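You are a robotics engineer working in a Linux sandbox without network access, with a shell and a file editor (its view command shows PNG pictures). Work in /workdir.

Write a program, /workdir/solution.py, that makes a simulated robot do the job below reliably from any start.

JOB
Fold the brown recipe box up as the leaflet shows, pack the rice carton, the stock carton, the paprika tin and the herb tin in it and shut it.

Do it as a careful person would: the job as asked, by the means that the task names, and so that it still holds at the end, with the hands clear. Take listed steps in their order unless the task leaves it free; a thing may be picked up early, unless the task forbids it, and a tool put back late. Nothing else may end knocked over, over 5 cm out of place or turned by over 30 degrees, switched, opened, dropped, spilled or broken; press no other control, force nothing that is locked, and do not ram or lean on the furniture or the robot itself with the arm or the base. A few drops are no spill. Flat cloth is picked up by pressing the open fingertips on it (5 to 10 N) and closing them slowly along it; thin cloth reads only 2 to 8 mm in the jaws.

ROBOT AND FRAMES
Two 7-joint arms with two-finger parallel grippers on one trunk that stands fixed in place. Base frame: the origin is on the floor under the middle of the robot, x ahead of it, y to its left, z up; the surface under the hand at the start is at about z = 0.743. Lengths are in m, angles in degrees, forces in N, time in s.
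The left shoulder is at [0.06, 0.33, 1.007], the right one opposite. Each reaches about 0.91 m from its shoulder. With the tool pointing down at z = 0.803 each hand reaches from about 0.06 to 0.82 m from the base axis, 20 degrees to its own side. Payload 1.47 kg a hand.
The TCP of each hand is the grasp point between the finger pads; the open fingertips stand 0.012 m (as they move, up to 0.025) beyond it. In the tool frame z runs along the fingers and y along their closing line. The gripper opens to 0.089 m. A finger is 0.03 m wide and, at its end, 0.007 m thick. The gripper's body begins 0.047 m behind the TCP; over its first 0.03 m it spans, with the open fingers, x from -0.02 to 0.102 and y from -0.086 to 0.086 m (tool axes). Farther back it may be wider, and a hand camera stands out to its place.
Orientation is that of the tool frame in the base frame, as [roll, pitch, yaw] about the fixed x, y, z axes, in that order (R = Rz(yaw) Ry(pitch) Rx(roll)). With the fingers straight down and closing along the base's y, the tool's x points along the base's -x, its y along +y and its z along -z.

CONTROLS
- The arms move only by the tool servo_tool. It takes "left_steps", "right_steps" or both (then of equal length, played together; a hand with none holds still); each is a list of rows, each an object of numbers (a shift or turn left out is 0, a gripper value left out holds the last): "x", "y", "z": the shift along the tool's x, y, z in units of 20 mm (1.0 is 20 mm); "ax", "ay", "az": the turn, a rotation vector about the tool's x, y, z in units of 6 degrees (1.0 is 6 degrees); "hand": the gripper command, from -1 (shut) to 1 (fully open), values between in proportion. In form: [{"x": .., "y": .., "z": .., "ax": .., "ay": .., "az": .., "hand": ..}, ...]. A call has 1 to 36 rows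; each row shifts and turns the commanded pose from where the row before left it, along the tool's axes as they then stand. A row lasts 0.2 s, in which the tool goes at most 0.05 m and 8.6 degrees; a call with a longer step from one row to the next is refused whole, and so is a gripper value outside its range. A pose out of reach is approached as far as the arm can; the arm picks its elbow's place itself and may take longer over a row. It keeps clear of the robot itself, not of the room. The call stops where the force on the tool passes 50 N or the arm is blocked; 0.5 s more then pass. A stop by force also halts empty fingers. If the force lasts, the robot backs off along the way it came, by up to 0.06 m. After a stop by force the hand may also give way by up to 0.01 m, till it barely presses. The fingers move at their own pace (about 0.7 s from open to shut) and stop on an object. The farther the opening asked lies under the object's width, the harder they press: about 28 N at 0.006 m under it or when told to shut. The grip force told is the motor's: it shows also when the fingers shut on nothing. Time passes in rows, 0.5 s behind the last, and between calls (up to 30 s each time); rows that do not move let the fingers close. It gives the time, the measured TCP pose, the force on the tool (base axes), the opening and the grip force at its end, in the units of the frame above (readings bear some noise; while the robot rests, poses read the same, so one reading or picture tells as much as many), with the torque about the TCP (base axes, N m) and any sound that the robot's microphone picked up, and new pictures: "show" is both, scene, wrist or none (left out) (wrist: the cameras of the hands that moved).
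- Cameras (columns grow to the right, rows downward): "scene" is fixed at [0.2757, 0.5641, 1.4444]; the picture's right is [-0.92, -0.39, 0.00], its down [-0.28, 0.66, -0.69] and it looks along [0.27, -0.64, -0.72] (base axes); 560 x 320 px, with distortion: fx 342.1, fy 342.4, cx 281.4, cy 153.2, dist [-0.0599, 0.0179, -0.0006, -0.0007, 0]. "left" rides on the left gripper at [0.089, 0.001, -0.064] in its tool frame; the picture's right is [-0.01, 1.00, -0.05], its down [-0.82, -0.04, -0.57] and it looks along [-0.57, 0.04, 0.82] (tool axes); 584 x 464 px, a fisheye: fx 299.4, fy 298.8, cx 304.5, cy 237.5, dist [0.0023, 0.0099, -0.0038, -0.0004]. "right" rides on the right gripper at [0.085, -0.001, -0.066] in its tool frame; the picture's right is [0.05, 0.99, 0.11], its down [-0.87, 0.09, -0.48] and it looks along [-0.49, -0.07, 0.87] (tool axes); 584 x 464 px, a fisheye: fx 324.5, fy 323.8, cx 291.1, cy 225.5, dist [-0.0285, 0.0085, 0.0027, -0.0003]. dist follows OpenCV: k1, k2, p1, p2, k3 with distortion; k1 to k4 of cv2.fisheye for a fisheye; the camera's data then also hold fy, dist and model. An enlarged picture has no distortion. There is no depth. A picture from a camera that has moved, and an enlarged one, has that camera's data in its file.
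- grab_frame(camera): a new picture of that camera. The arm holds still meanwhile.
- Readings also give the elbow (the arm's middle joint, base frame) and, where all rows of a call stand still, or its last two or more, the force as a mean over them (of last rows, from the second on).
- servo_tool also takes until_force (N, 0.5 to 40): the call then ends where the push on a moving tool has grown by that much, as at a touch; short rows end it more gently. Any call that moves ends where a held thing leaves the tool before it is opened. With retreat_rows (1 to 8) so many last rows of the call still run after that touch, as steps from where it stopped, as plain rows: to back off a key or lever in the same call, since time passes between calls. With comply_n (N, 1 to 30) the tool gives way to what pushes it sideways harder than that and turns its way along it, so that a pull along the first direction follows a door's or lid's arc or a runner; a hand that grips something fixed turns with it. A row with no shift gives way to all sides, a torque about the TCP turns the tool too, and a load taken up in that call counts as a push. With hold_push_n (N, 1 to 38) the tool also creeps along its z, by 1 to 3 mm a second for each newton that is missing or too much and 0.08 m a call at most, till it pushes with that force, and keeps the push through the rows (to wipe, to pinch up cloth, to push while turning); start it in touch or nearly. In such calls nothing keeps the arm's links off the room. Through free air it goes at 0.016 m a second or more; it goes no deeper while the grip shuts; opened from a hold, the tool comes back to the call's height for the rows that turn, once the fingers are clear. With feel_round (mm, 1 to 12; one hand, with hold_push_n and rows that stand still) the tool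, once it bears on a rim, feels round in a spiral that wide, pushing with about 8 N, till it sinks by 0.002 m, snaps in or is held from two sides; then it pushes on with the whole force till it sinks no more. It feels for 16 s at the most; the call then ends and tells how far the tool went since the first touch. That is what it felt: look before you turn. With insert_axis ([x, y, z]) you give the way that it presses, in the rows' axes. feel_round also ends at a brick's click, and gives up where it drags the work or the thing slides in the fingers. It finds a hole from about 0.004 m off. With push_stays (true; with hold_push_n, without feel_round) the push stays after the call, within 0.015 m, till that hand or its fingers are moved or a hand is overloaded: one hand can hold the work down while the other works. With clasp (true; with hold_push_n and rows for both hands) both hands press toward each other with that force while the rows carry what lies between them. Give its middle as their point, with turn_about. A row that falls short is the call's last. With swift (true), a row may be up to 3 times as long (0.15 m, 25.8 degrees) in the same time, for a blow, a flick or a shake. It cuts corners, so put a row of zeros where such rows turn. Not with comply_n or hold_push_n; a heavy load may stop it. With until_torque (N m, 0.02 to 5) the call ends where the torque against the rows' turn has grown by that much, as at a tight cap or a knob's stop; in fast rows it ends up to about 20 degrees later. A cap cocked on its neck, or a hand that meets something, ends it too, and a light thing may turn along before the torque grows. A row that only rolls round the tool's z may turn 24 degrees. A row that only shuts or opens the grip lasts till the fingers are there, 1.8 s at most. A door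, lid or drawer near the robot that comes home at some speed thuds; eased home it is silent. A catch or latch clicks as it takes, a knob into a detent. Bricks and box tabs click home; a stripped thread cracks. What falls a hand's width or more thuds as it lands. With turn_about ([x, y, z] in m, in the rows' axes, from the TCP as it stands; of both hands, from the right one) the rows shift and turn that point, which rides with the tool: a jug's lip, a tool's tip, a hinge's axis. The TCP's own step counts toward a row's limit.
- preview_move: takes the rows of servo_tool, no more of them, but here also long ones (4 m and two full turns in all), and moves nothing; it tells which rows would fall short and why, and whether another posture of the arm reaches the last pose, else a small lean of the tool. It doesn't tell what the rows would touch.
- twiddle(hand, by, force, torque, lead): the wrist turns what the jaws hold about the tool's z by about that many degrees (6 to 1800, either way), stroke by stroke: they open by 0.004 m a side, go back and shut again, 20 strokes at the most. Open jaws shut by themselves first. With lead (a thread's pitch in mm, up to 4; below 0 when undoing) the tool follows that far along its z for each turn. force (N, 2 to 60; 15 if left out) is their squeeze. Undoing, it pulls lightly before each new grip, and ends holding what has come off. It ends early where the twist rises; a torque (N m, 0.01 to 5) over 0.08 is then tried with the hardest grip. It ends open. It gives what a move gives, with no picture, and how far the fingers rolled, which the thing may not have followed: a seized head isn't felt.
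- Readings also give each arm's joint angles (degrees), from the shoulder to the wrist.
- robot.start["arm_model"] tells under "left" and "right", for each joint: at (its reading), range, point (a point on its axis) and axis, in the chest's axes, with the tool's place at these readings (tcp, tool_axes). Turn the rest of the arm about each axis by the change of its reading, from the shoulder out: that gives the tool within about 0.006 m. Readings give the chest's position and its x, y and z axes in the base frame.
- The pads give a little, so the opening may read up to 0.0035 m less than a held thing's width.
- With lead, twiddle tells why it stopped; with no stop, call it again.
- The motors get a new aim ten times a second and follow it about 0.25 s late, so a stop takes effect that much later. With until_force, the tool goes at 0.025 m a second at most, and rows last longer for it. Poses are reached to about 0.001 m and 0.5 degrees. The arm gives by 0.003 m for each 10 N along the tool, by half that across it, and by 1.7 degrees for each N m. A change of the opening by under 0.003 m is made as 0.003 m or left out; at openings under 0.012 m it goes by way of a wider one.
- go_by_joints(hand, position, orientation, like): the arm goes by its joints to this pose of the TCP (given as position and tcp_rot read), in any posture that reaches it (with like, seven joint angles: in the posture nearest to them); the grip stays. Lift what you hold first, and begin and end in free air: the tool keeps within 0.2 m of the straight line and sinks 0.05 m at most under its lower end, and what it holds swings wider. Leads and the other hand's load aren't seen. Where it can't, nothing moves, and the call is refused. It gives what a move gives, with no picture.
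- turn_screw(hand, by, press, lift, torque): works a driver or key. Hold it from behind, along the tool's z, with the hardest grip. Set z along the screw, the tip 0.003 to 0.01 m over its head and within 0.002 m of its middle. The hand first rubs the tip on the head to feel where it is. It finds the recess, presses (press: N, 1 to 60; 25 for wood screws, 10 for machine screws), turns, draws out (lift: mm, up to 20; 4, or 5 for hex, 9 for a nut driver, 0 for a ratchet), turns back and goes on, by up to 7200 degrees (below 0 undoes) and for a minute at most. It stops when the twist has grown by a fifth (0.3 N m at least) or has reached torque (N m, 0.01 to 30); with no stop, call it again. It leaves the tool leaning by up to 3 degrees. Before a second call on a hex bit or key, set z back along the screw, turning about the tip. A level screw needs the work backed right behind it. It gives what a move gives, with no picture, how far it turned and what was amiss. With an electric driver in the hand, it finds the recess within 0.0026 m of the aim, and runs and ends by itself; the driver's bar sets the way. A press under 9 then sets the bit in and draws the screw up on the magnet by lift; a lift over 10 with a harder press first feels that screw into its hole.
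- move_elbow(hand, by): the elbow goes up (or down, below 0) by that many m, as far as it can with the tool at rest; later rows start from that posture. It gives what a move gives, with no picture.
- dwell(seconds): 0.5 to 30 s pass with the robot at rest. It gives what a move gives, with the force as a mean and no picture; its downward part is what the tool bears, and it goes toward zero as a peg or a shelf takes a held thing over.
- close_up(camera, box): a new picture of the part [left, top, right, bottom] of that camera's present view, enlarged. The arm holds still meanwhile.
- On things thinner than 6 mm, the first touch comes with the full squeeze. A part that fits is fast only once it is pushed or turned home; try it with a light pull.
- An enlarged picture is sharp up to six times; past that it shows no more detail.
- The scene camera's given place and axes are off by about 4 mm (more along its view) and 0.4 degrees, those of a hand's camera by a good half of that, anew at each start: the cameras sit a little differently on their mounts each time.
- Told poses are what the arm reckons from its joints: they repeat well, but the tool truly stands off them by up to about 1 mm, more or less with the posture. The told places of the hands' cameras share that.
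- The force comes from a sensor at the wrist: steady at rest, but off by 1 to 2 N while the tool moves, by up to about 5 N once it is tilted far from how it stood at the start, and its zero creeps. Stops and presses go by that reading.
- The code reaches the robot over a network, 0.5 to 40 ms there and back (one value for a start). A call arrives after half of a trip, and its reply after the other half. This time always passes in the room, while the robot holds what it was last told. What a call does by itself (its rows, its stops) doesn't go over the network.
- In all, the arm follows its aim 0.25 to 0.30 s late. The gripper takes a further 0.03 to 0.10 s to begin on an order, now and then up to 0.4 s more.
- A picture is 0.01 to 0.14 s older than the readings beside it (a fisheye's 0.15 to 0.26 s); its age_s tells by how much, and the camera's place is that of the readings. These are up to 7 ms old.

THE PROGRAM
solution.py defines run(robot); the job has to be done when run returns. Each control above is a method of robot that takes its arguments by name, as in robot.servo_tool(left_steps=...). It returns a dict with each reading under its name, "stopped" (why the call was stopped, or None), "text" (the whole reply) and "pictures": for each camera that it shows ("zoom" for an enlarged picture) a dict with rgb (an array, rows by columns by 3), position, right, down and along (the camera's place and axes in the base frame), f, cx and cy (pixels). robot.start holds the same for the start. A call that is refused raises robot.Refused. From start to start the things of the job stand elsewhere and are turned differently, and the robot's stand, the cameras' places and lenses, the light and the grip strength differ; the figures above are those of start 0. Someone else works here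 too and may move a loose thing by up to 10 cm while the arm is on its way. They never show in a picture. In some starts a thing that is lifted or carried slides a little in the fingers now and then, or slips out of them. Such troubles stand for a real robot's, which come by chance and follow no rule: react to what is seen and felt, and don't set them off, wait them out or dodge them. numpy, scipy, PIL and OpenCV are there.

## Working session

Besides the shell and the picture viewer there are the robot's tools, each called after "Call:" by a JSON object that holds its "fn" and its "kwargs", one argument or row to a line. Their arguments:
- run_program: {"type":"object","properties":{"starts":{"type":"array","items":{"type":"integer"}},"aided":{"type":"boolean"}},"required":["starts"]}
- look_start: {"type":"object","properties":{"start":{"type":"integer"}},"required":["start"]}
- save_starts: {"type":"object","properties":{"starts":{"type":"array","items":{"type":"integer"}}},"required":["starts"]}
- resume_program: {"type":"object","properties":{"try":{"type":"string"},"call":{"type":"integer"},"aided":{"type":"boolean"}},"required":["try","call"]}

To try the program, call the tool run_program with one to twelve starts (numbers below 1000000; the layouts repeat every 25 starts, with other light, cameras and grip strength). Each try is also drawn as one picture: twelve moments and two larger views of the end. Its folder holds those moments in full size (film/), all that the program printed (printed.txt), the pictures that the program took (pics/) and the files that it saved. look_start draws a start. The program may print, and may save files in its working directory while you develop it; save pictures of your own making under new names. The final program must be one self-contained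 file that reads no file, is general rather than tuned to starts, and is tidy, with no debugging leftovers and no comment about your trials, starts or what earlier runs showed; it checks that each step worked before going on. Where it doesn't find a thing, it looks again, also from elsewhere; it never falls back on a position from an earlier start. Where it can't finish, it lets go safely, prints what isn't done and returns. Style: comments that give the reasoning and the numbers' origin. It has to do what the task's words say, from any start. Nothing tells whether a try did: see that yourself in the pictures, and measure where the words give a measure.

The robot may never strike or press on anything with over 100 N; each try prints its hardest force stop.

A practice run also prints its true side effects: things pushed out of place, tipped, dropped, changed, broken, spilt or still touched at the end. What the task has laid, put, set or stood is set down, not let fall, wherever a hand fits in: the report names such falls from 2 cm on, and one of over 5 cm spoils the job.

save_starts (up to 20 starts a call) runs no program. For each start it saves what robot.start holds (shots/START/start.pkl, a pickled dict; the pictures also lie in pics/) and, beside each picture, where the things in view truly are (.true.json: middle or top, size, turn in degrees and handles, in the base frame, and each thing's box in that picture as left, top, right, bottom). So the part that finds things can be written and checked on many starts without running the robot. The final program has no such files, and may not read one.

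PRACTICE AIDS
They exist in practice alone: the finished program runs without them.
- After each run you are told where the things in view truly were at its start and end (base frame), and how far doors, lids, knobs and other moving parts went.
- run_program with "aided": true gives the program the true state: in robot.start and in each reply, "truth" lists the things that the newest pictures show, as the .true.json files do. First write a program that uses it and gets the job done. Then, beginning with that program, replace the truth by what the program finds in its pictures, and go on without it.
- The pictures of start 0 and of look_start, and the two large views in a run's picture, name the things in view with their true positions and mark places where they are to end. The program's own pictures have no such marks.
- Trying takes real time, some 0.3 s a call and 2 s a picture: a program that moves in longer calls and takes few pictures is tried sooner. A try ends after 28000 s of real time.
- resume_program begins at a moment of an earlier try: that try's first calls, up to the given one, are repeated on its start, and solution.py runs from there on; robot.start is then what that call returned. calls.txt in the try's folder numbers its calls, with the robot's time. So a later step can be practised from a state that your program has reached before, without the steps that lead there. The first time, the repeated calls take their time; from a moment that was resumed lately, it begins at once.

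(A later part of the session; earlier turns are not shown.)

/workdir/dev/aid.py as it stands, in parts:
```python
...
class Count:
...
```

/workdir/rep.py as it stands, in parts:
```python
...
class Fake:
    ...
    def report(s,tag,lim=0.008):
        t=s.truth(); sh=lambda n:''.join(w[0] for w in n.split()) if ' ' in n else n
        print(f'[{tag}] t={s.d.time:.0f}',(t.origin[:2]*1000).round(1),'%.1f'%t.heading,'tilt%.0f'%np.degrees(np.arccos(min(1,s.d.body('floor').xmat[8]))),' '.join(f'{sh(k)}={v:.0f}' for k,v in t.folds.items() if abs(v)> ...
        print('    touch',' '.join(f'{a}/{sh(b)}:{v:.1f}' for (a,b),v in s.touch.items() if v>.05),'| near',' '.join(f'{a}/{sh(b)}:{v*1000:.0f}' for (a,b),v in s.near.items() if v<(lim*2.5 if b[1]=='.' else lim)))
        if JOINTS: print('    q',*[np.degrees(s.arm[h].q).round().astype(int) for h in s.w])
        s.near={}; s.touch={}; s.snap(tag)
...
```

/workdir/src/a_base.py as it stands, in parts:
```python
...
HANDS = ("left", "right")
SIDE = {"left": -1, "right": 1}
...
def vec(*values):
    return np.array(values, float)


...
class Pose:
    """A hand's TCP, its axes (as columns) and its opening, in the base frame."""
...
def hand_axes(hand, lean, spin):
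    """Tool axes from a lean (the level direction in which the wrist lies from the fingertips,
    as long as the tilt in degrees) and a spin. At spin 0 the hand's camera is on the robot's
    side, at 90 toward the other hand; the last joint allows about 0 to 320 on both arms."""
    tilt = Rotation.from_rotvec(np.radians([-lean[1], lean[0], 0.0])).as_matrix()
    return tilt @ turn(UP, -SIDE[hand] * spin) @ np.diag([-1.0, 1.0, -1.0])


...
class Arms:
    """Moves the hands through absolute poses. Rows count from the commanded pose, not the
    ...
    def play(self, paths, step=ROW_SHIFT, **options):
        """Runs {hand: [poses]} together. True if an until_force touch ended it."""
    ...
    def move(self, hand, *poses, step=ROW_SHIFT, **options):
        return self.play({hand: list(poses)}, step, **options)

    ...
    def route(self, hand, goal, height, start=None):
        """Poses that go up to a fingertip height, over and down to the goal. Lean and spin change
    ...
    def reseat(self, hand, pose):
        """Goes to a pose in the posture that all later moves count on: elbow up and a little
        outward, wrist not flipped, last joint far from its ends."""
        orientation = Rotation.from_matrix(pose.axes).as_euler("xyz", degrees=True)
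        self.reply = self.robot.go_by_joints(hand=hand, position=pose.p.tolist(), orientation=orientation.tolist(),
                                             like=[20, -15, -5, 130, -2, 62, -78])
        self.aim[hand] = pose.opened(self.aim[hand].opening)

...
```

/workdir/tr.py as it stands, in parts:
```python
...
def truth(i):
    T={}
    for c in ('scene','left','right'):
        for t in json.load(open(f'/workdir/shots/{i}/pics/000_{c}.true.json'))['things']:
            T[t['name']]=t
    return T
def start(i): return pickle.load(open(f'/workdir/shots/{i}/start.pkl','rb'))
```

Call:
{"fn": "resume_program", "kwargs": {
  "try": "042_start24",
  "call": 279,
  "aided": true
}}

```text
start 24: the program ran to its end; ended at 641 s after 43 calls; force stops 0; side effects: none; picture: runs/043_start24/film.png
truly, at the start (base frame, m): brown recipe box middle [0.54, -0.01, 0.74], turned -92.0 degrees; rice carton middle [0.478, 0.331, 0.754], turned -102.0 degrees; brown recipe box inside top [0.544, -0.01, 0.742], turned -92.0 degrees; stock carton middle [0.523, -0.268, 0.751], turned -84.0 degrees; paprika tin middle [0.677, 0.293, 0.753], turned -62.0 degrees; herb tin middle [0.773, -0.233, 0.753], turned -84.0 degrees; brown recipe box right front ear middle [0.437, -0.138, 0.74], turned to -0.0 degrees (shut 90.0, open 0.0); brown recipe box right outer wall middle [0.536, -0.146, 0.74], turned to 0.0 degrees (shut 90.0, open 0.0); brown recipe box right wall top middle [0.534, -0.181, 0.74], turned to 0.0 degrees (shut 90.0, open 0.0); brown recipe box front wall middle [0.44, -0.006, 0.74], turned to 0.0 degrees (shut 90.0, open 0.0); brown recipe box right inner wall middle [0.533, -0.215, 0.74], turned to 0.0 degrees (shut 90.0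, open 0.0); brown recipe box right back ear middle [0.634, -0.144, 0.74], turned to 0.0 degrees (shut 90.0, open 0.0); brown recipe box left front ear middle [0.445, 0.125, 0.74], turned to -0.0 degrees (shut 90.0, open 0.0); brown recipe box back wall middle [0.64, -0.013, 0.74], turned to -0.0 degrees (shut 90.0, open 0.0); brown recipe box left inner wall middle [0.546, 0.196, 0.74], turned to 0.0 degrees (shut 90.0, open 0.0); brown recipe box left wall top middle [0.545, 0.161, 0.74], turned to 0.0 degrees (shut 90.0, open 0.0)
truly, at the end (base frame, m): brown recipe box middle [0.508, -0.004, 0.74], turned -87.0 degrees; rice carton middle [0.478, 0.331, 0.754], turned -102.0 degrees; brown recipe box inside top [0.512, -0.003, 0.742], turned -87.0 degrees; stock carton middle [0.641, -0.319, 0.751], turned -83.0 degrees; paprika tin middle [0.677, 0.293, 0.753], turned -62.0 degrees; herb tin middle [0.773, -0.233, 0.753], turned -84.0 degrees; brown recipe box right wall top middle [0.514, -0.105, 0.804], turned to 87.0 degrees (shut 90.0, open 0.0); brown recipe box left wall top middle [0.503, 0.097, 0.803], turned to 92.9 degrees (shut 90.0, open 0.0); brown recipe box right front ear middle [0.476, -0.106, 0.771], turned to 89.6 degrees (shut 90.0, open 0.0); brown recipe box right outer wall middle [0.514, -0.108, 0.772], turned to 89.6 degrees (shut 90.0, open 0.0); brown recipe box left outer wall middle [0.503, 0.101, 0.772], turned to 89.6 degrees (shut 90.0, open 0.0); brown recipe box left front ear middle [0.465, 0.095, 0.771], turned to 89.6 degrees (shut 90.0, open 0.0); brown recipe box right inner wall middle [0.513, -0.101, 0.773], turned to 92.3 degrees (shut 90.0, open 0.0); brown recipe box right lid wing middle [0.513, -0.094, 0.778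], turned to 95.8 degrees (shut 90.0, open 0.0); brown recipe box left inner wall middle [0.503, 0.094, 0.772], turned to 86.4 degrees (shut 90.0, open 0.0); brown recipe box left lid wing middle [0.504, 0.088, 0.777], turned to 92.8 degrees (shut 90.0, open 0.0)
truly, parts that move: brown recipe box right front ear turns from 90 (shut) to 0 (open) degrees: -0 at the start, -0 to 89.6 on the way, 89.6 at the end; brown recipe box right outer wall turns from 90 (shut) to 0 (open) degrees: 0 at the start, 0 to 89.8 on the way, 89.6 at the end; brown recipe box right wall top turns from 90 (shut) to 0 (open) degrees: 0 at the start, 0 to 87.1 on the way, 87 at the end; brown recipe box front wall turns from 90 (shut) to 0 (open) degrees: 0 at the start, 0 to 91.2 on the way, 89.5 at the end; brown recipe box right inner wall turns from 90 (shut) to 0 (open) degrees: 0 at the start, 0 to 92.3 on the way, 92.3 at the end; brown recipe box right back ear turns from 90 (shut) to 0 (open) degrees: 0 at the start, 0 to 0 on the way, 0 at the end; brown recipe box left front ear turns from 90 (shut) to 0 (open) degrees: -0 at the start, -0 to 89.6 on the way, 89.6 at the end; brown recipe box back wall turns from 90 (shut) to 0 (open) degrees: -0 at the start, -0 to 91.2 on the way, 90.5 at the end
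7 hold r [107.3   0.5  60.6] F [ 0.6 -2.  10.3] w 13.2
9 48 l [ -0.3 -32.5 193.8] F [0.3 1.3 0.3] w 0.0
[10 t=566] 48 tf=3 rlw=96 lid=40 bw=91 fw=89 llw=93 [([0.518, -0.002, 0.74], -85.0, 0)]
15 hinge r [ 2.  75.2 69.5] F [ 1.3 -2.7 10.8] w 0.0
[16 t=573] flat tf=2 bw=91 fw=89 lid=84 rlw=96 [([0.519, -0.003, 0.74], -85.0, 0)]
17 past l [  -0.8 -124.1   20.8] F [-0.4 -3.5  0.8] w 0.0
17  r [ 2.2 76.3 69.3] F [ 0.3 -0.3  9.6] w 0.0
[18 t=577] past tf=41 bw=91 fw=91 lid=87 rlw=96 [([0.52, -0.002, 0.74], -85.0, 0)]
19 over l [  0.2 -76.5  67.6] F [-0.3 -3.8 -1. ] w 0.0
19  r [ 3.1 80.1 76.1] F [ 0.   4.6 11.5] w 0.0
[20 t=581] over tf=96 fw=91 lid=59 bw=91 rlw=96 llw=93 [([0.529, -0.002, 0.74], -85.0, 0)]
21 in l [ -0.  -75.3  67.7] F [-0.5 -4.2 -2.4] w 0.0
21  r [ 2.7 26.2 96.4] F [1.6 3.6 7.8] w 0.0
[22 t=584] in tf=119 lid=58 fw=91 bw=91 rlw=96 llw=93 [([0.509, -0.004, 0.74], -87.0, 0)]
23 off l [ -0.6 -98.5  68.4] F [-0.1  0.   0. ] w 0.0
23  r [ 1.8 19.2 77.4] F [1.1 0.  2.9] w 0.0
[24 t=586] off lid=81 tf=98 fw=90 bw=91 rlw=96 llw=93 [([0.508, -0.004, 0.74], -87.0, 0)]
25 home r [ 1.5 18.6 68.9] F [ 0.3 -1.1  6.6] w 0.0
[26 t=587] home lid=91 fw=90 tf=88 bw=91 rlw=96 llw=93 [([0.508, -0.004, 0.74], -87.0, 0)]
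27 home r [ 1.6 18.9 69. ] F [ 1.7 -4.1 13.5] w 0.0
[28 t=588] home lid=92 fw=90 tf=88 bw=90 rlw=96 llw=93 [([0.508, -0.004, 0.74], -87.0, 0)]
31 home r [ 1.6 19.3 69. ] F [ 1.2 -3.5 13.3] w 0.0
32 up r [ 1.6 19.2 68.9] F [ 2.  -3.  10.4] w 0.0
33 up r [ 1.7 18.9 68.9] F [-0.   1.1  3.6] w 0.0
34 up r [ 1.3 18.9 71. ] F [ 0.3 -0.2  0.1] w 0.0
35 up r [ 1.6 19.4 74.6] F [ 0.4 -0.2  0. ] w 0.0
36 up r [ 1.5 19.2 76.4] F [ 0.4 -0.2  0. ] w 0.0
[37 t=614] shut lid=92 fw=90 tf=88 bw=90 rlw=96 [([0.508, -0.004, 0.74], -87.0, 0)]

[39 t=619] shut rlw=96 llw=93 [([0.508, -0.004, 0.74], -87.0, 0)]
[43 t=641] shut rlw=96 llw=93 [([0.508, -0.004, 0.74], -87.0, 0)]
```

View /workdir/runs/043_start24/film.png

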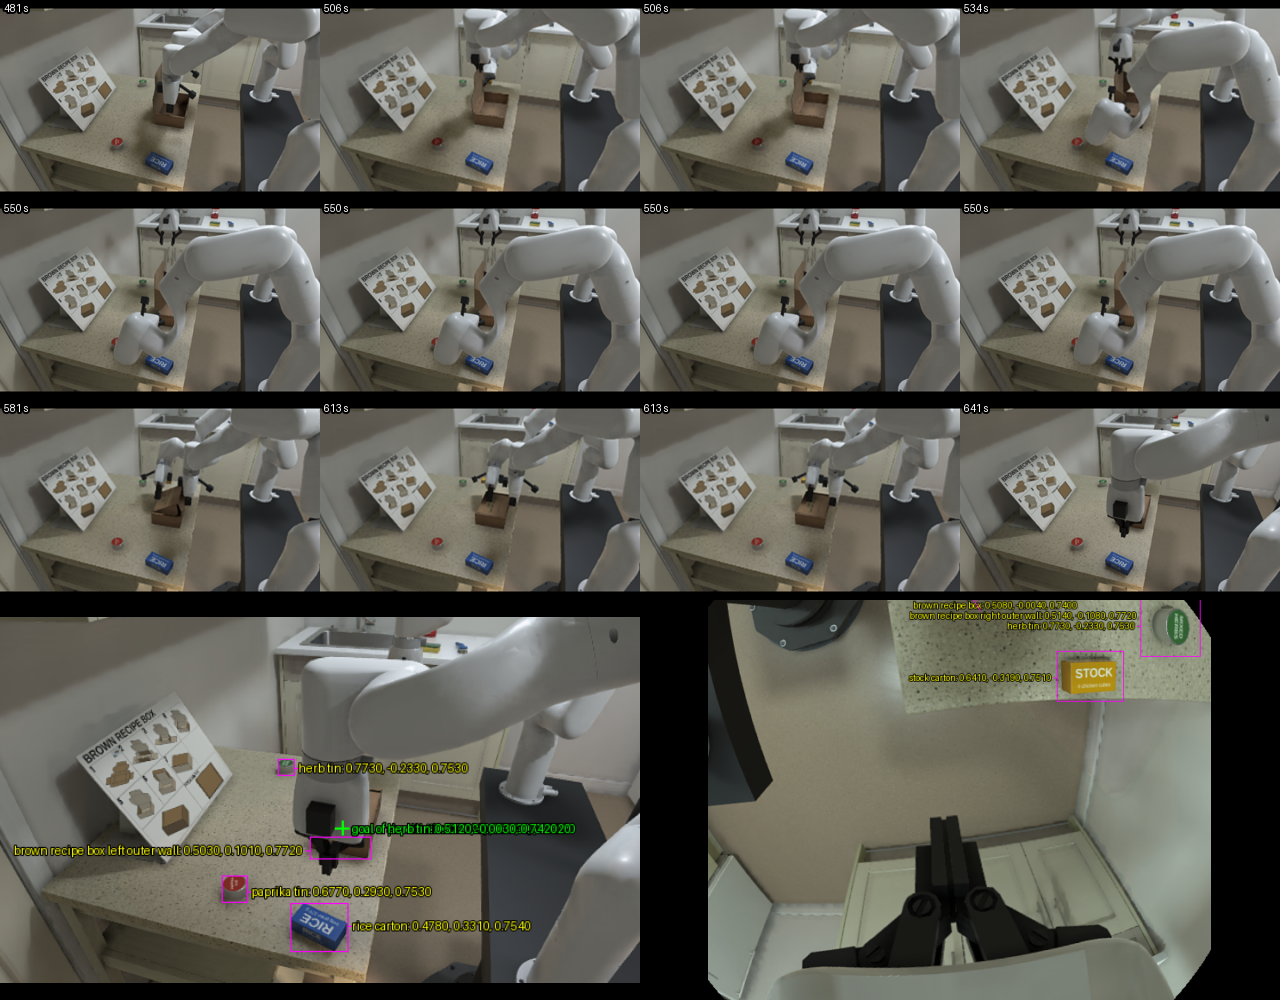

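```bash
cd /workdir && ls runs/043_start24 runs/043_start24/pics runs/043_start24/film; ls -la runs/043_start24
```

```text
runs/043_start24:
calls.txt
film
film.png
log.pkl
pics
printed.txt
solution.py

runs/043_start24/film:
00_481s.png
01_506s.png
02_506s.png
03_534s.png
04_550s.png
05_550s.png
06_550s.png
07_550s.png
08_581s.png
09_613s.png
10_613s.png
11_641s.png

runs/043_start24/pics:
327_zoom.json
327_zoom.png
328_scene.json
328_scene.png
329_scene.json
329_scene.png
337_zoom.json
337_zoom.png
343_zoom.json
343_zoom.png
345_zoom.json
345_zoom.png
348_zoom.json
348_zoom.png
350_zoom.json
350_zoom.png
352_zoom.json
352_zoom.png
354_zoom.json
354_zoom.png
356_zoom.json
356_zoom.png
366_zoom.json
366_zoom.png
368_zoom.json
368_zoom.png
372_zoom.json
372_zoom.png
total 1352
drwxr-xr-x  4 agent agent    4096 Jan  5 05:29 .
drwxr-xr-x 43 agent agent    4096 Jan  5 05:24 ..
-rw-r--r--  1 agent agent    7173 Jan  1  1970 calls.txt
drwxr-xr-x  2 agent agent    4096 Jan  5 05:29 film
-rw-r--r--  1 agent agent 1116672 Jan  1  1970 film.png
-rw-r--r--  1 agent agent  202347 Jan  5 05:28 log.pkl
drwxr-xr-x  2 agent agent    4096 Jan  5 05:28 pics
-rw-r--r--  1 agent agent    1893 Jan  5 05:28 printed.txt
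-rw-r--r--  1 agent agent   32081 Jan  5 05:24 solution.py
```

```bash
cd /workdir && cat z.sh mont.py; python mont.py v/a.png 3 0.7 runs/043_start24/pics/{345,348,350,352,366,372}_zoom.png
```

```text
#!/bin/bash
# z.sh cols scale idx... : montage of the last run's zoom pictures (1-based index), or pattern via PAT
R=${RUN:-$(ls -d runs/* | tail -1)}; c=$1; s=$2; shift 2; rm -f v/a.png
F=($(ls $R/pics/*${PAT:-zoom}.png)); L=(); if [ $# = 0 ]; then L=("${F[@]}"); else for i in "$@"; do L+=("${F[$((i-1))]}"); done; fi
python mont.py v/a.png $c $s "${L[@]}"
import sys
from PIL import Image, ImageDraw
def mont(files,out,cols=3,scale=1.0):
    ims=[Image.open(f).convert('RGB') for f in files]
    ims=[im.resize((int(im.width*scale),int(im.height*scale)),Image.LANCZOS) for im in ims]
    w=max(i.width for i in ims);h=max(i.height for i in ims)
    rows=(len(ims)+cols-1)//cols
    W=Image.new('RGB',(w*cols,h*rows))
    for i,im in enumerate(ims):
        ImageDraw.Draw(im).text((3,3),files[i].split('/')[-1],fill=(255,255,0))
        W.paste(im,((i%cols)*w,(i//cols)*h))
    W.save(out)
if __name__=='__main__':
    mont(sys.argv[4:],sys.argv[1],int(sys.argv[2]),float(sys.argv[3]))
```

View /workdir/v/a.png

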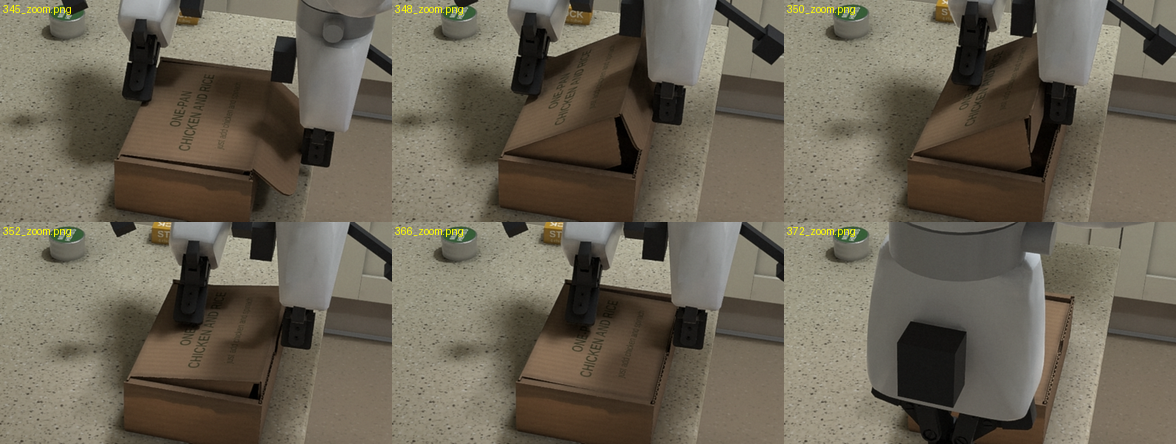

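```bash
cd /workdir; cat rep.py fk.py fk.sh
```

```text
"""my own rough physics stand-in of box + hands, for clearance checks (dev only)"""
import mujoco, numpy as np, cv2, types
from scipy.spatial.transform import Rotation as Rot
from scipy.spatial import ConvexHull
import os; JOINTS=os.environ.get('Q')
def load(*parts):
    m=types.ModuleType('S'); src=''.join(open(f'/workdir/src/{p}.py').read() for p in parts)
    open('/tmp/S.py','w').write(src); exec(compile(src,'/tmp/S.py','exec'),m.__dict__); return m
def bx(x,y,z): return [(a,b,c) for a in x for b in y for c in z]
def ring(rx,ry,z,x0=0,n=12,p=1): return [(x0+rx*np.sign(np.cos(t))*abs(np.cos(t))**p,ry*np.sign(np.sin(t))*abs(np.sin(t))**p,z) for t in np.arange(n)*2*np.pi/n]
BODY={'body':ring(25,52,-48,3,16,.5)+ring(32,52,-100,1,16,.6)+ring(38,47,-152,0,16,.8),'wrist':ring(40,40,-152)+ring(42,42,-290),'plug':bx((-9,9),(-54,0),(-176,-158)),
 'mic':bx((-57,-30),(-20,20),(-121,-84)),'cam':[(x,y,z) for y in(-15,15) for x,z in((74,-78),(100,-58),(114,-84),(90,-102))],'rod':bx((34,38),(-5,5),(-130,-118))+bx((82,86),(-5,5),(-98,-86))}
def FING(s): return {'pad':bx((-15.5,15.5),(0,s*6.5),(-41,0))+bx((-8.5,8.5),(s*13,),(-41,-9)),
   'link':bx((-14,14),(s*2,s*15),(-50,-41))+bx((-9,9),(s*22,s*32),(-67,-57))}
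def KN(s): return bx((-6.5,6.5),(s*28,s*52),(-75,-62))
class Fake:
    class Refused(Exception): pass
    def __init__(s,S,box,edge=None,items=(),frac=0.53,strength=1.0,mu_f=0.8,mu_c=0.4,folded=False,seed=0):
        s.S=S; s.size=box.size; s.z=box.origin[2]; s.frac=frac; s.rng=np.random.default_rng(seed)
        P=S.cut_pattern(*box.size); s.P=P; meshes=[]; s.verts={}
        def geom(name,v,extra):
            v=np.array(v,float); s.verts[name]=v
            meshes.append(f'<mesh name="{name}" vertex="{" ".join("%.5f"%x for x in v.ravel())}"/>'); return f'<geom name="{name}" type="mesh" mesh="{name}" {extra}/>'
        s.clen={}
        def body(n):
            par,c,w,o=P[n]; o=np.array(o)
            on=o[np.abs((o-c)@w)<1e-6]; s.clen[n]=np.linalg.norm(on[0]-on[-1]) if par else 0
            q=Rot.from_matrix(box.axes).as_quat(scalar_first=True)
            x=f'<body name="{n}"'+(f' pos="{box.origin[0]} {box.origin[1]} {s.z+0.0015}" quat="{q[0]} {q[1]} {q[2]} {q[3]}"><joint type="free" armature="0.00002"/>' if par is None else
              f'><joint name="{n}" pos="{c[0]} {c[1]} 0" axis="{w[1]} {-w[0]} 0" armature="0.00004" damping="{0.02*s.clen[n]}" stiffness="1" frictionloss="{0.1*s.clen[n]*strength}" range="-170 175"/>')
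            x+=geom(n,[(u,v,z) for u,v in o for z in(-.0014,.0014)],f'density="150" friction="{mu_c}" contype="1" conaffinity="15"')
            return x+''.join(body(k) for k in P if P[k][0]==n)+'</body>'
        xml=body('floor'); eq=''; act=''
        for i,h in enumerate(S.HANDS):
            y=0.2-0.4*i; at=f'friction="{mu_f}" contype="{2<<i}" conaffinity="{9+(4>>i)}" density="0"'
            xml+=f'<body name="m{h}" mocap="true" pos="0.44 {y} 1.03" quat="0 0 1 0"/><body name="{h}" gravcomp="1" pos="0.44 {y} 1.03" quat="0 0 1 0"><freejoint/><inertial pos="0 0 0" mass="1" diaginertia=".01 .01 .01"/>'
            for k,v in BODY.items(): xml+=geom(f'{h[0].upper()}.{k}',np.array(v)/1000,at)
            for sg in(-1,1):
                for k,G in(('f',FING(sg)),('k',{'kn':KN(sg)})):
                    xml+=f'<body gravcomp="1"><inertial pos="0 0 0" mass=".05" diaginertia=".0001 .0001 .0001"/><joint name="{h}{k}y{sg}" type="slide" axis="0 {sg} 0" armature=".3" damping="60"/><joint name="{h}{k}z{sg}" type="slide" axis="0 0 1" armature=".3" damping="100"/>'
                    xml+=''.join(geom(f'{h[0].upper()}.{n}{"-+"[sg>0]}',np.array(v)/1000,at) for n,v in G.items())+'</body>'
                    act+=f'<position name="{h}{k}y{sg}" joint="{h}{k}y{sg}" kp="20000" forcerange="-24 24"/><position name="{h}{k}z{sg}" joint="{h}{k}z{sg}" kp="40000"/>'
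            xml+='</body>'
            eq+=f'<weld body1="m{h}" body2="{h}" solref="-1050 -70" solimp=".5 .5 .001"/><joint joint1="{h}fy1" joint2="{h}fy-1" solref=".003 1"/>'
            eq+=''.join(f'<joint name="{h} {k}" joint1="{h} {k}" polycoef="1.5708 0 0 0 0" active="false" solref=".004 1" solimp=".99 .99 .001"/>' for k in('outer','top','inner'))
        for n,p,sz,m in items: xml+=f'<body name="{n}" pos="{p[0]} {p[1]} {p[2]}"><freejoint/>'+geom(n,bx(*[(-a/2,a/2) for a in sz]),f'mass="{m}" friction=".4" contype="1" conaffinity="15"')+'</body>'
        edge=box.origin[0]-box.width/2-0.03 if edge is None else edge; s.edge=edge
        s.m=m=mujoco.MjModel.from_xml_string(f'<mujoco><option timestep="0.001" integrator="implicitfast" cone="elliptic" impratio="10"/><default><geom solref=".003 1" solimp=".97 .995 .0005"/></default><asset>{"".join(meshes)}</asset><worldbody><geom name="table" type="box" size=".4 .5 .02" pos="{edge+.4} 0 {s.z-.02}" friction=".35" contype="8" conaffinity="7"/>{xml}</worldbody><equality>{eq}</equality><actuator>{act}</actuator></mujoco>')
        s.d=d=mujoco.MjData(m); s.names=[n for n in P if n!='floor']; s.j=np.array([m.joint(n).id for n in s.names]); s.q=m.jnt_qposadr[s.j]
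        s.My=np.array([s.clen[n] for n in s.names])*1.05*strength; s.peak=np.zeros(len(s.j)); s.rest=np.zeros(len(s.j))
        s.cmd={h:(d.mocap_pos[i].copy(),np.diag([-1.,1,-1])) for i,h in enumerate(S.HANDS)}; s.w={h:.089 for h in S.HANDS}; s.wa=dict(s.w)
        s.locked={h:False for h in S.HANDS}; s.sound=''
        if folded:
            for i,n in enumerate(s.names):
                if n in('front','back') or n.split()[-1] in('ear','outer','top','inner'):
                    d.qpos[s.q[i]]=np.pi/2; s.peak[i]=np.radians(130 if n in('front','back') else 160 if 'ear' in n else 90); s.rest[i]=s.peak[i]*.52
        s.hg={h:[g for g in range(m.ngeom) if m.geom(g).name[:2]==h[0].upper()+'.'] for h in S.HANDS}
        s.og=[g for g in range(m.ngeom) if m.geom(g).name[1]!='.']; s.gn=[m.geom(g).name for g in range(m.ngeom)]
        s.ai={h:[(m.actuator(f'{h}{k}y{sg}').id,m.actuator(f'{h}{k}z{sg}').id,k) for sg in(-1,1) for k in 'fk'] for h in S.HANDS}
        s.fq={h:m.joint(h+'fy1').qposadr[0] for h in S.HANDS}
        s.near={}; s.touch={}; s.frames=[]; s.calls=0; import kin; s.arm={h:kin.Arm(h) for h in S.HANDS}
        for h in S.HANDS: s.arm[h].go(*s.cmd[h],n=10)
        for i in range(50): s.tick()
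        s.start=s.reply()
    def tick(s):
        m,d=s.m,s.d; a=d.qpos[s.q]; e=np.radians(12)
        s.peak=np.maximum(s.peak,abs(a)); span=np.maximum(e,s.peak*(1.04-s.frac))
        s.rest=np.clip(s.rest,a-span,a+span); s.rest+=np.where(s.peak>2*e,np.maximum(0,a*(s.frac+.09)-s.rest),0)*.01/20
        m.jnt_stiffness[s.j]=s.My/span; m.qpos_spring[s.q]=s.rest
        for h in s.w:
            s.wa[h]+=np.clip(s.w[h]-s.wa[h],-.0013,.0013); w=min(.089,max(0,2*d.qpos[s.fq[h]]))
            for iy,iz,k in s.ai[h]:
                d.ctrl[iy]=s.wa[h]/2-(.001 if s.w[h]<1e-4 else 0) if k=='f' else .032*np.sin(w/.089*1.3)/np.sin(1.3); d.ctrl[iz]=s.S.tip_reach(w) if k=='f' else .0242-.02*(w/.089)**1.5
            if not s.locked[h]:
                o,t,i=(np.degrees(a[s.names.index(f'{h} {k}')]) for k in('outer','top','inner'))
                if t+i>177 and abs(o-90)<8:
                    s.locked[h]=True; s.sound='click'
                    for k in('outer','top','inner'): d.eq_active[m.equality(f'{h} {k}').id]=1
        mujoco.mj_step(m,d,10)
    def forces(s):
        F={h:np.zeros(3) for h in s.w}; f=np.zeros(6); pair={}
        for i,c in enumerate(s.d.contact):
            for k,sg in((0,-1),(1,1)):
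                n=s.gn[c.geom[k]]
                if n[1]=='.':
                    mujoco.mj_contactForce(s.m,s.d,i,f); F['left' if n[0]=='L' else 'right']+=sg*c.frame.reshape(3,3).T@f[:3]
                    key=(n.rstrip('+-'),s.gn[c.geom[1-k]].rstrip('+-')); pair[key]=pair.get(key,0)+f[0]
        for k,v in pair.items(): s.touch[k]=max(s.touch.get(k,0),v)
        return F
    def watch(s):
        m,d=s.m,s.d; s.forces()
        for h,(p,R) in s.cmd.items():
            sg=-s.S.SIDE[h]; q=p-.2468*R[:,2]-[.06,.33*sg,1.007]; al=q@R[:,2]; k=(h,'REACH')
            s.near[k]=min(s.near.get(k,1),.637-np.hypot(al,np.linalg.norm(q-al*R[:,2])-.076))
            a=s.arm[h]; q0=a.q.copy(); a.go(p,R,n=2); mg=np.degrees(np.minimum(a.q-a.lim[:,0],a.lim[:,1]-a.q))
            for i in range(7): k=(h,f'J.{i+1}'); s.near[k]=min(s.near.get(k,1),mg[i]/1000)
            k=(h,'J.rate'); s.near[k]=min(s.near.get(k,1),(45-np.degrees(abs(a.q-q0).max()))/1000)
            P=a.fk(a.q)[2]; k=(h,'J.base'); s.near[k]=min(s.near.get(k,1),min(np.hypot(*(x[:2]-P[0][:2])) for x in (P[5],P[6],p-.15*R[:,2]))-.12)
        for A,B in((s.hg['left'],s.hg['right']+s.og),(s.hg['right'],s.og)):
            for a in A:
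                for b in B:
                    if 'pad' in s.gn[a] and s.gn[b][1]!='.': continue
                    if np.linalg.norm(d.geom_xpos[a]-d.geom_xpos[b])>m.geom_rbound[a]+m.geom_rbound[b]+.03: continue
                    x=mujoco.mj_geomDistance(m,d,a,b,.03,None); k=(s.gn[a].rstrip('+-'),s.gn[b].rstrip('+-'))
                    if x!=0: s.near[k]=min(s.near.get(k,1),x)
    def reply(s,stopped=None):
        r={'stopped':stopped,'text':'','time_s':s.d.time}; F=s.forces()
        if s.sound: r['sound']=s.sound; s.sound=''
        for h in s.w:
            b=s.d.body(h); r[h+'_position']=b.xpos.copy(); r[h+'_tcp_rot']=Rot.from_matrix(b.xmat.reshape(3,3)).as_euler('xyz',degrees=True)
            r[h+'_joint angles']=np.degrees(s.arm[h].q); r[h+'_force']=F[h]+s.rng.normal(0,.1,3); r[h+'_width']=max(0,2*s.d.qpos[s.fq[h]])
        return r
    def servo_tool(s,left_steps,right_steps,until_force=None,show=None):
        s.calls+=1; F0=s.forces()
        for rows in zip(left_steps,right_steps):
            leg=[]
            for h,r in zip(s.w,rows):
                p,R=s.cmd[h]; dp=R@[r['x'],r['y'],r['z']]*.02; w=np.radians([r['ax'],r['ay'],r['az']])*6
                assert np.linalg.norm(dp)<.0501 and np.linalg.norm(w)<np.radians(8.61)
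                s.w[h]=(r['hand']+1)/2*.089; s.cmd[h]=p+dp,R@Rot.from_rotvec(w).as_matrix(); leg.append((p,R,dp,w))
            n=20 if not until_force else max(20,int(max(np.linalg.norm(l[2]) for l in leg)/.00025))
            if all(np.linalg.norm(l[2])+np.linalg.norm(l[3])<1e-6 for l in leg): n=max(n,int(max(abs(s.w[h]-s.wa[h]) for h in s.w)/.0013))
            T=np.arange(1,n+1)/n; Q=[(Rot.from_matrix(R)*Rot.from_rotvec(T[:,None]*w)).as_quat(scalar_first=True) for p,R,dp,w in leg]
            for k in range(n):
                for i,(p,R,dp,w) in enumerate(leg): s.d.mocap_pos[i]=p+dp*T[k]; s.d.mocap_quat[i]=Q[i][k]
                s.tick()
                if until_force and any(np.linalg.norm(f-F0[h])>until_force for h,f in s.forces().items()):
                    for i,h in enumerate(s.w): b=s.d.body(h); s.cmd[h]=b.xpos.copy(),b.xmat.reshape(3,3).copy(); s.d.mocap_pos[i]=b.xpos
                    for k in range(25): s.tick()
                    return s.reply('touch')
            s.watch()
        for k in range(25): s.tick()
        return s.reply()
    def go_by_joints(s,hand,position,orientation,like):
        a=s.arm[hand]; q0=a.q.copy(); a.q=np.radians(like); R=Rot.from_euler('xyz',orientation,degrees=True).as_matrix(); q1=a.go(np.array(position),R,n=10).copy(); i=list(s.w).index(hand)
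        for t in np.linspace(0,1,150):
            p,X,_,_=a.fk(q0+t*(q1-q0)); s.d.mocap_pos[i]=p; s.d.mocap_quat[i]=Rot.from_matrix(X).as_quat(scalar_first=True); s.tick()
        s.cmd[hand]=np.array(position),R
        for k in range(25): s.tick()
        return s.reply()
    def truth(s):
        b=s.d.body('floor'); R=b.xmat.reshape(3,3)
        return s.S.Box([*b.xpos[:2],s.z],np.degrees(np.arctan2(R[1,1],R[0,1])),s.size,dict(zip(s.names,np.degrees(s.d.qpos[s.q]))))
    def report(s,tag,lim=0.008):
        t=s.truth(); sh=lambda n:''.join(w[0] for w in n.split()) if ' ' in n else n
        print(f'[{tag}] t={s.d.time:.0f}',(t.origin[:2]*1000).round(1),'%.1f'%t.heading,'tilt%.0f'%np.degrees(np.arccos(min(1,s.d.body('floor').xmat[8]))),' '.join(f'{sh(k)}={v:.0f}' for k,v in t.folds.items() if abs(v)>1.5))
        print('    touch',' '.join(f'{a}/{sh(b)}:{v:.1f}' for (a,b),v in s.touch.items() if v>.05),'| near',' '.join(f'{a}/{sh(b)}:{v*1000:.0f}' for (a,b),v in s.near.items() if v<(lim*2.5 if b[1]=='.' else lim)))
        if JOINTS: print('    q',*[np.degrees(s.arm[h].q).round().astype(int) for h in s.w])
        s.near={}; s.touch={}; s.snap(tag)
    def snap(s,tag=''):
        m,d=s.m,s.d; c=s.d.body('floor').xpos+[0,0,.09]; ims=[]
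        for az,el in((180,20),(100,10),(180,89)):
            e=np.array([np.cos(np.radians(az))*np.cos(np.radians(el)),np.sin(np.radians(az))*np.cos(np.radians(el)),np.sin(np.radians(el))]); r=np.cross([0,0,1],e); r/=np.linalg.norm(r); M=np.array([r,np.cross(r,e),e])
            im=np.full((260,330,3),255,np.uint8); zb=np.full(im.shape[:2],-9.); yy,xx=np.mgrid[:260,:330]
            for g in range(1,m.ngeom):
                i=m.geom_dataid[g]; V=m.mesh_vert[m.mesh_vertadr[i]:][:m.mesh_vertnum[i]]@d.geom_xmat[g].reshape(3,3).T+d.geom_xpos[g]; V=(V-c)@M.T*750+[165,130,0]
                col=np.array({'L.':(230,150,150),'R.':(150,220,150)}.get(s.gn[g][:2],(110,170,220))); H=ConvexHull(V)
                for f,q in zip(H.simplices,H.equations):
                    if q[2]<.02: continue
                    k=np.zeros(zb.shape,np.uint8); cv2.fillConvexPoly(k,V[f,:2].round().astype(np.int32),1); k=np.nonzero(k)
                    z=np.clip(-(q[0]*k[1]+q[1]*k[0]+q[3])/q[2],V[f,2].min(),V[f,2].max())/1000; ok=z>zb[k]; k=(k[0][ok],k[1][ok]); zb[k]=z[ok]; im[k]=col*(.6+.4*(q[:3]@[.4,-.6,.69]))
            ims.append(im)
        im=np.hstack(ims); cv2.putText(im,tag,(3,14),0,.5,(0,0,0)); s.frames.append(im)
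    def film(s,f='/workdir/v/r.png',sel=None):
        F=s.frames if sel is None else [s.frames[i] for i in sel]
        F=F+[F[0]*0+255]*(len(F)%2); cv2.imwrite(f,np.vstack([np.hstack(F[i:i+2]) for i in range(0,len(F),2)]))
import rep,types,sys,time,numpy as np,traceback
S=types.ModuleType('S'); exec(compile(open('solution.py').read(),'solution.py','exec'),S.__dict__)
folded='f' in sys.argv[1:]
F=rep.Fake(S,S.Box((0.505 if folded else 0.54,-0.01,0.7385),-2,(.208,.137,.063)),edge=0.404,folded=folded,mu_f=0.55,mu_c=0.35)
t=time.time()
try: S.run(F)
except Exception: traceback.print_exc()
print('real',time.time()-t); F.film()
#!/bin/bash
python fk.py "$@" 2>&1 | sed -e 's/ l[oti]=[0-9]*//g; s/ r[oti]=[0-9]*//g; s/ [lr][fb]e=[0-9]*//g'
```

```bash
cd /workdir && cat tr.py cam.py o3.py mk.sh; python - <<'E'
from tr import *
s=start(0); print({k:(v if k!='rgb' else v.shape) for k,v in s['pictures']['left'].items()})
for t in truth(0).values() if isinstance(truth(0),dict) else truth(0):
    if 'recipe box ' not in t['name']: print(t)
E
```

```text
import json,pickle
def truth(i):
    T={}
    for c in ('scene','left','right'):
        for t in json.load(open(f'/workdir/shots/{i}/pics/000_{c}.true.json'))['things']:
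            T[t['name']]=t
    return T
def start(i): return pickle.load(open(f'/workdir/shots/{i}/start.pkl','rb'))
import numpy as np, cv2, json
from PIL import Image
def load(f):
    p=json.load(open(f[:-4]+'.json')); p={k:(np.array(v) if isinstance(v,list) else v) for k,v in p.items()}
    p['rgb']=np.array(Image.open(f).convert('RGB')); return p
def project(p,P):
    P=np.asarray(P,float); d=P-p['position']
    x,y,z=d@p['right'],d@p['down'],d@p['along']
    k=p.get('dist'); m=p.get('model')
    if m=='fisheye':
        r=np.hypot(x,y)+1e-12; t=np.arctan2(r,z); t2=t*t
        s=t*(1+t2*(k[0]+t2*(k[1]+t2*(k[2]+t2*k[3]))))/r
        u,v=x*s,y*s; ok=t<1.35
    else:
        ok=z>1e-3; z=np.where(ok,z,1); u,v=x/z,y/z
        if k is not None:
            r2=u*u+v*v; ok&=r2<1.6; s=1+r2*(k[0]+r2*(k[1]+r2*k[4]))
            u,v=u*s+2*k[2]*u*v+k[3]*(r2+2*u*u), v*s+k[2]*(r2+2*v*v)+2*k[3]*u*v
    uv=np.stack([p['f']*u+p['cx'],p.get('fy',p['f'])*v+p['cy']],-1)
    return np.where(ok[...,None],uv,-1e4)
def ortho(p,z,x0=0.25,x1=1.0,y0=-0.55,y1=0.55,res=0.001):
    X,Y=np.meshgrid(np.arange(x1,x0,-res),np.arange(y1,y0,-res),indexing='ij')
    uv=project(p,np.stack([X,Y,np.full_like(X,z)],-1)).astype(np.float32)
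    return cv2.remap(p['rgb'],uv[...,0],uv[...,1],cv2.INTER_CUBIC)
import cam,tr,numpy as np,cv2,sys
from PIL import Image
ims=[]
for i in map(int,sys.argv[1:]):
    T=tr.truth(i); b=T['brown recipe box']; z=b['centre'][2]
    p=cam.load(f'shots/{i}/pics/000_scene.png')
    im=cam.ortho(p,z,0.22,1.0,-0.5,0.5,0.0025).copy()
    cv2.putText(im,str(i),(3,14),0,.5,(255,0,0)); ims.append(im)
while len(ims)%4: ims.append(ims[0]*0)
Image.fromarray(np.vstack([np.hstack(ims[k:k+4]) for k in range(0,len(ims),4)])).save('v/a.png')
#!/bin/bash
# mk.sh files... -> solution.py
cat "$@" > /workdir/solution.py && python -m py_compile /workdir/solution.py
{'position': array([0.3531, 0.1352, 1.0975]), 'right': array([0.0123, 0.9986, 0.0527]), 'down': array([ 0.8238, -0.04  ,  0.5655]), 'along': array([ 0.5668,  0.0364, -0.823 ]), 'f': 299.4, 'cx': 304.5, 'cy': 237.5, 'fy': 298.8, 'dist': array([ 0.0023,  0.0099, -0.0038, -0.0004]), 'model': 'fisheye', 'age_s': 0.16, 'rgb': (464, 584, 3)}
{'name': 'brown recipe box', 'centre': [0.5, -0.021, 0.745], 'size': [0.211, 0.131, 0.003], 'yaw': -118.0, 'tilt': 0, 'foot_top_z': [0.743, 0.746], 'box': [364, 129, 529, 295]}
{'name': 'rice carton', 'centre': [0.494, 0.267, 0.759], 'size': [0.05, 0.1, 0.032], 'yaw': -88.0, 'tilt': 0, 'foot_top_z': [0.743, 0.775], 'box': [574, 206, 623, 274]}
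{'name': 'stock carton', 'centre': [0.667, 0.204, 0.756], 'size': [0.041, 0.071, 0.026], 'yaw': 137.0, 'tilt': 0, 'foot_top_z': [0.743, 0.769], 'box': [513, 296, 553, 343]}
{'name': 'paprika tin', 'centre': [0.413, -0.347, 0.759], 'size': [0.049, 0.049, 0.031], 'yaw': -99.0, 'tilt': 0, 'foot_top_z': [0.743, 0.775], 'box': [175, 110, 226, 159]}
{'name': 'herb tin', 'centre': [0.656, -0.356, 0.759], 'size': [0.049, 0.049, 0.031], 'yaw': -96.0, 'tilt': 0, 'foot_top_z': [0.743, 0.775], 'box': [190, 277, 227, 314]}
```

```bash
cd /workdir && cat > dev/s1.py <<'E'
def run(robot):
    robot=Count(robot); A=Arms(robot)
    V=lambda h,x,y,z,spin:Pose(vec(x,-SIDE[h]*y,z),hand_axes(h,(0,0),spin),0.0)
    views=[(0.38,0.17,1.05,20),(0.55,0.17,1.03,90),(0.62,0.17,1.03,180),(0.55,0.2,1.0,270)]
    for h in HANDS: A.reseat(h,V(h,0.45,0.27,1.0,90))
    for v in views:
        A.play({h:A.route(h,V(h,*v),0.9) for h in HANDS})
        A.move('left',A.aim['left'],show='both')
        if type(robot.r).__name__=='Fake': robot.r.report(str(v))
E
./mk.sh src/a_base.py src/b_box.py dev/aid.py dev/s1.py && Q=1 ./fk.sh; python - <<'E'
from tr import *
import numpy as np
for i in range(25):
    T=truth(i); b=T['brown recipe box']; s=start(i)['pictures']['scene']
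    f=lambda n:'%2d %3d %2d'%tuple(np.array(T[n]['size'])*1000) if n in T else '-'
    print(i,b['centre'],'%4d'%((b['yaw']+270)%360-180),b['size'][:2],'|',f('rice carton'),'|',f('stock carton'),'|',f('paprika tin'),'|',f('herb tin'),s['position'].round(2))
E
```

```text
[(0.38, 0.17, 1.05, 20)] t=7 [540. -10.] -2.0 tilt0 
    touch  | near 
    q [  34  -24   -6  126   -2   77 -131] [  34  -24   -6  126   -2   77 -131]
[(0.55, 0.17, 1.03, 90)] t=10 [540. -10.] -2.0 tilt0 
    touch  | near 
    q [ 25   7  -8  98   1  75 -73] [ 25   7  -8  98   1  75 -73]
[(0.62, 0.17, 1.03, 180)] t=14 [540. -10.] -2.0 tilt0 
    touch  | near 
    q [ 29  22 -17  79   6  80  12] [ 29  22 -17  79   6  80  12]
[(0.55, 0.2, 1.0, 270)] t=17 [540. -10.] -2.0 tilt0 
    touch  | near 
    q [ 40   7 -26 104   3  70 103] [ 40   7 -26 104   3  70 103]
real 3.3082587718963623
0 [0.5, -0.021, 0.745]  -28 [0.211, 0.131] | 50 100 32 | 41  71 26 | 49  49 31 | 49  49 31 [0.28 0.56 1.44]
1 [0.49, 0.045, 0.736]   13 [0.216, 0.145] | 53 107 31 | 40  70 25 | 48  48 29 | 48  48 29 [0.49 0.8  1.37]
2 [0.507, -0.148, 0.742]    9 [0.225, 0.136] | 52 104 30 | 37  66 28 | 48  48 29 | 48  48 29 [0.43 0.66 1.37]
3 [0.489, 0.027, 0.734]   36 [0.215, 0.132] | 54 108 31 | 41  71 27 | 45  45 30 | 45  45 30 [0.25 0.69 1.35]
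4 [0.508, 0.13, 0.746]   -9 [0.223, 0.137] | 51 102 32 | 37  66 26 | 45  45 28 | 45  45 28 [0.03 1.08 1.6 ]
5 [0.492, 0.041, 0.751]   19 [0.207, 0.133] | 49  97 30 | 42  74 28 | 49  49 28 | 49  49 28 [-0.2   0.76  2.24]
6 [0.555, -0.023, 0.733]  -26 [0.201, 0.146] | 47  94 31 | 41  72 24 | 48  48 30 | 48  48 30 [-0.03  1.2   1.81]
7 [0.527, 0.099, 0.732]  -28 [0.209, 0.14] | 47  94 30 | 40  70 26 | 49  49 31 | 49  49 31 [0.13 0.41 1.66]
8 [0.587, -0.031, 0.745]   32 [0.215, 0.133] | 51 102 28 | 41  71 25 | 49  49 31 | 49  49 31 [0.28 0.97 1.64]
9 [0.55, -0.055, 0.74]  -10 [0.196, 0.137] | 46  93 30 | 38  67 26 | 50  50 29 | 50  50 29 [0.22 0.8  1.59]
10 [0.531, 0.068, 0.745]    4 [0.221, 0.145] | 54 107 31 | 42  73 27 | 51  51 29 | 51  51 29 [ 0.49 -0.46  1.65]
11 [0.524, 0.016, 0.734]   -3 [0.219, 0.146] | 51 101 30 | 43  76 26 | 46  46 28 | 46  46 28 [0.45 0.66 1.54]
12 [0.565, 0.113, 0.739]  -91 [0.217, 0.146] | 52 103 30 | 38  66 28 | 46  46 27 | 46  46 27 [0.4  0.59 1.52]
13 [0.5, 0.071, 0.746]    5 [0.22, 0.139] | 53 105 28 | 41  71 25 | 45  45 28 | 45  45 28 [ 0.2  -0.83  1.72]
14 [0.514, -0.025, 0.743]   23 [0.221, 0.137] | 49  99 31 | 40  70 28 | 46  46 27 | 46  46 27 [0.26 0.91 1.74]
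15 [0.523, -0.069, 0.736]  -23 [0.226, 0.126] | 49  97 32 | 43  75 26 | 45  45 30 | 45  45 30 [0.32 0.56 1.54]
16 [0.437, 0.144, 0.735]    6 [0.209, 0.146] | 48  97 30 | 39  68 24 | 50  50 27 | 50  50 27 [0.1  0.75 1.41]
17 [0.533, -0.005, 0.747]   -2 [0.221, 0.132] | 47  93 30 | 40  71 26 | 48  48 29 | 48  48 29 [ 0.27 -0.73  1.37]
18 [0.549, 0.079, 0.733]    4 [0.223, 0.135] | 51 102 29 | 40  69 25 | 49  49 29 | 49  49 29 [0.3  0.79 1.36]
19 [0.537, -0.017, 0.747]   -8 [0.196, 0.134] | 52 104 31 | 37  66 27 | 50  50 28 | 50  50 28 [ 0.31 -0.74  1.45]
20 [0.544, 0.076, 0.735]  -26 [0.212, 0.128] | 50 100 29 | 42  73 26 | 44  44 28 | 44  44 28 [0.35 0.68 1.48]
21 [0.581, -0.066, 0.742]  133 [0.21, 0.144] | 54 108 31 | 38  66 27 | 50  50 31 | 50  50 31 [ 0.44 -0.74  1.4 ]
22 [0.467, 0.114, 0.734]   12 [0.211, 0.133] | 52 105 28 | 40  69 27 | 50  50 30 | 50  50 30 [0.02 0.69 1.36]
23 [0.48, 0.095, 0.738]  -48 [0.201, 0.132] | 49  98 30 | 40  71 26 | 47  47 30 | 47  47 30 [0.31 0.63 1.5 ]
24 [0.54, -0.01, 0.74]   -2 [0.208, 0.137] | 49  97 31 | 37  66 25 | 51  51 28 | 51  51 28 [0.33 0.8  1.37]
```

```bash
cd /workdir && ls runs | tail -3 && tail -12 solution.py
```

```text
041_start24
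042_start24
043_start24
        T=s.robot.close_up(camera='scene',box=[int(x) for x in (max(0,uv[0]-r*1.7),max(0,uv[1]-r),min(560,uv[0]+r*1.7),min(320,uv[1]+r))])['truth']
        sh=lambda n:''.join(w[0] for w in n.split()[3:]) if n!='brown recipe box lid' else 'lid'
        print(f'[{s.robot.n} t={s.robot.t:.0f}]',tag,' '.join('%s=%.0f'%(sh(t['name']),t['now']) for t in T if 'now' in t and abs(t['now'])>0.5 and not (len(sh(t['name']))==3 and sh(t['name'])[1:] in ('wt','iw','ow','fe','be') and abs(t['now']-90)<4.5)),[(t['centre'],t['yaw'],t['tilt']) for t in T if t['name']=='brown recipe box'])
def run(robot):
    robot=Count(robot); A=Arms(robot)
    V=lambda h,x,y,z,spin:Pose(vec(x,-SIDE[h]*y,z),hand_axes(h,(0,0),spin),0.0)
    views=[(0.38,0.17,1.05,20),(0.55,0.17,1.03,90),(0.62,0.17,1.03,180),(0.55,0.2,1.0,270)]
    for h in HANDS: A.reseat(h,V(h,0.45,0.27,1.0,90))
    for v in views:
        A.play({h:A.route(h,V(h,*v),0.9) for h in HANDS})
        A.move('left',A.aim['left'],show='both')
        if type(robot.r).__name__=='Fake': robot.r.report(str(v))
```

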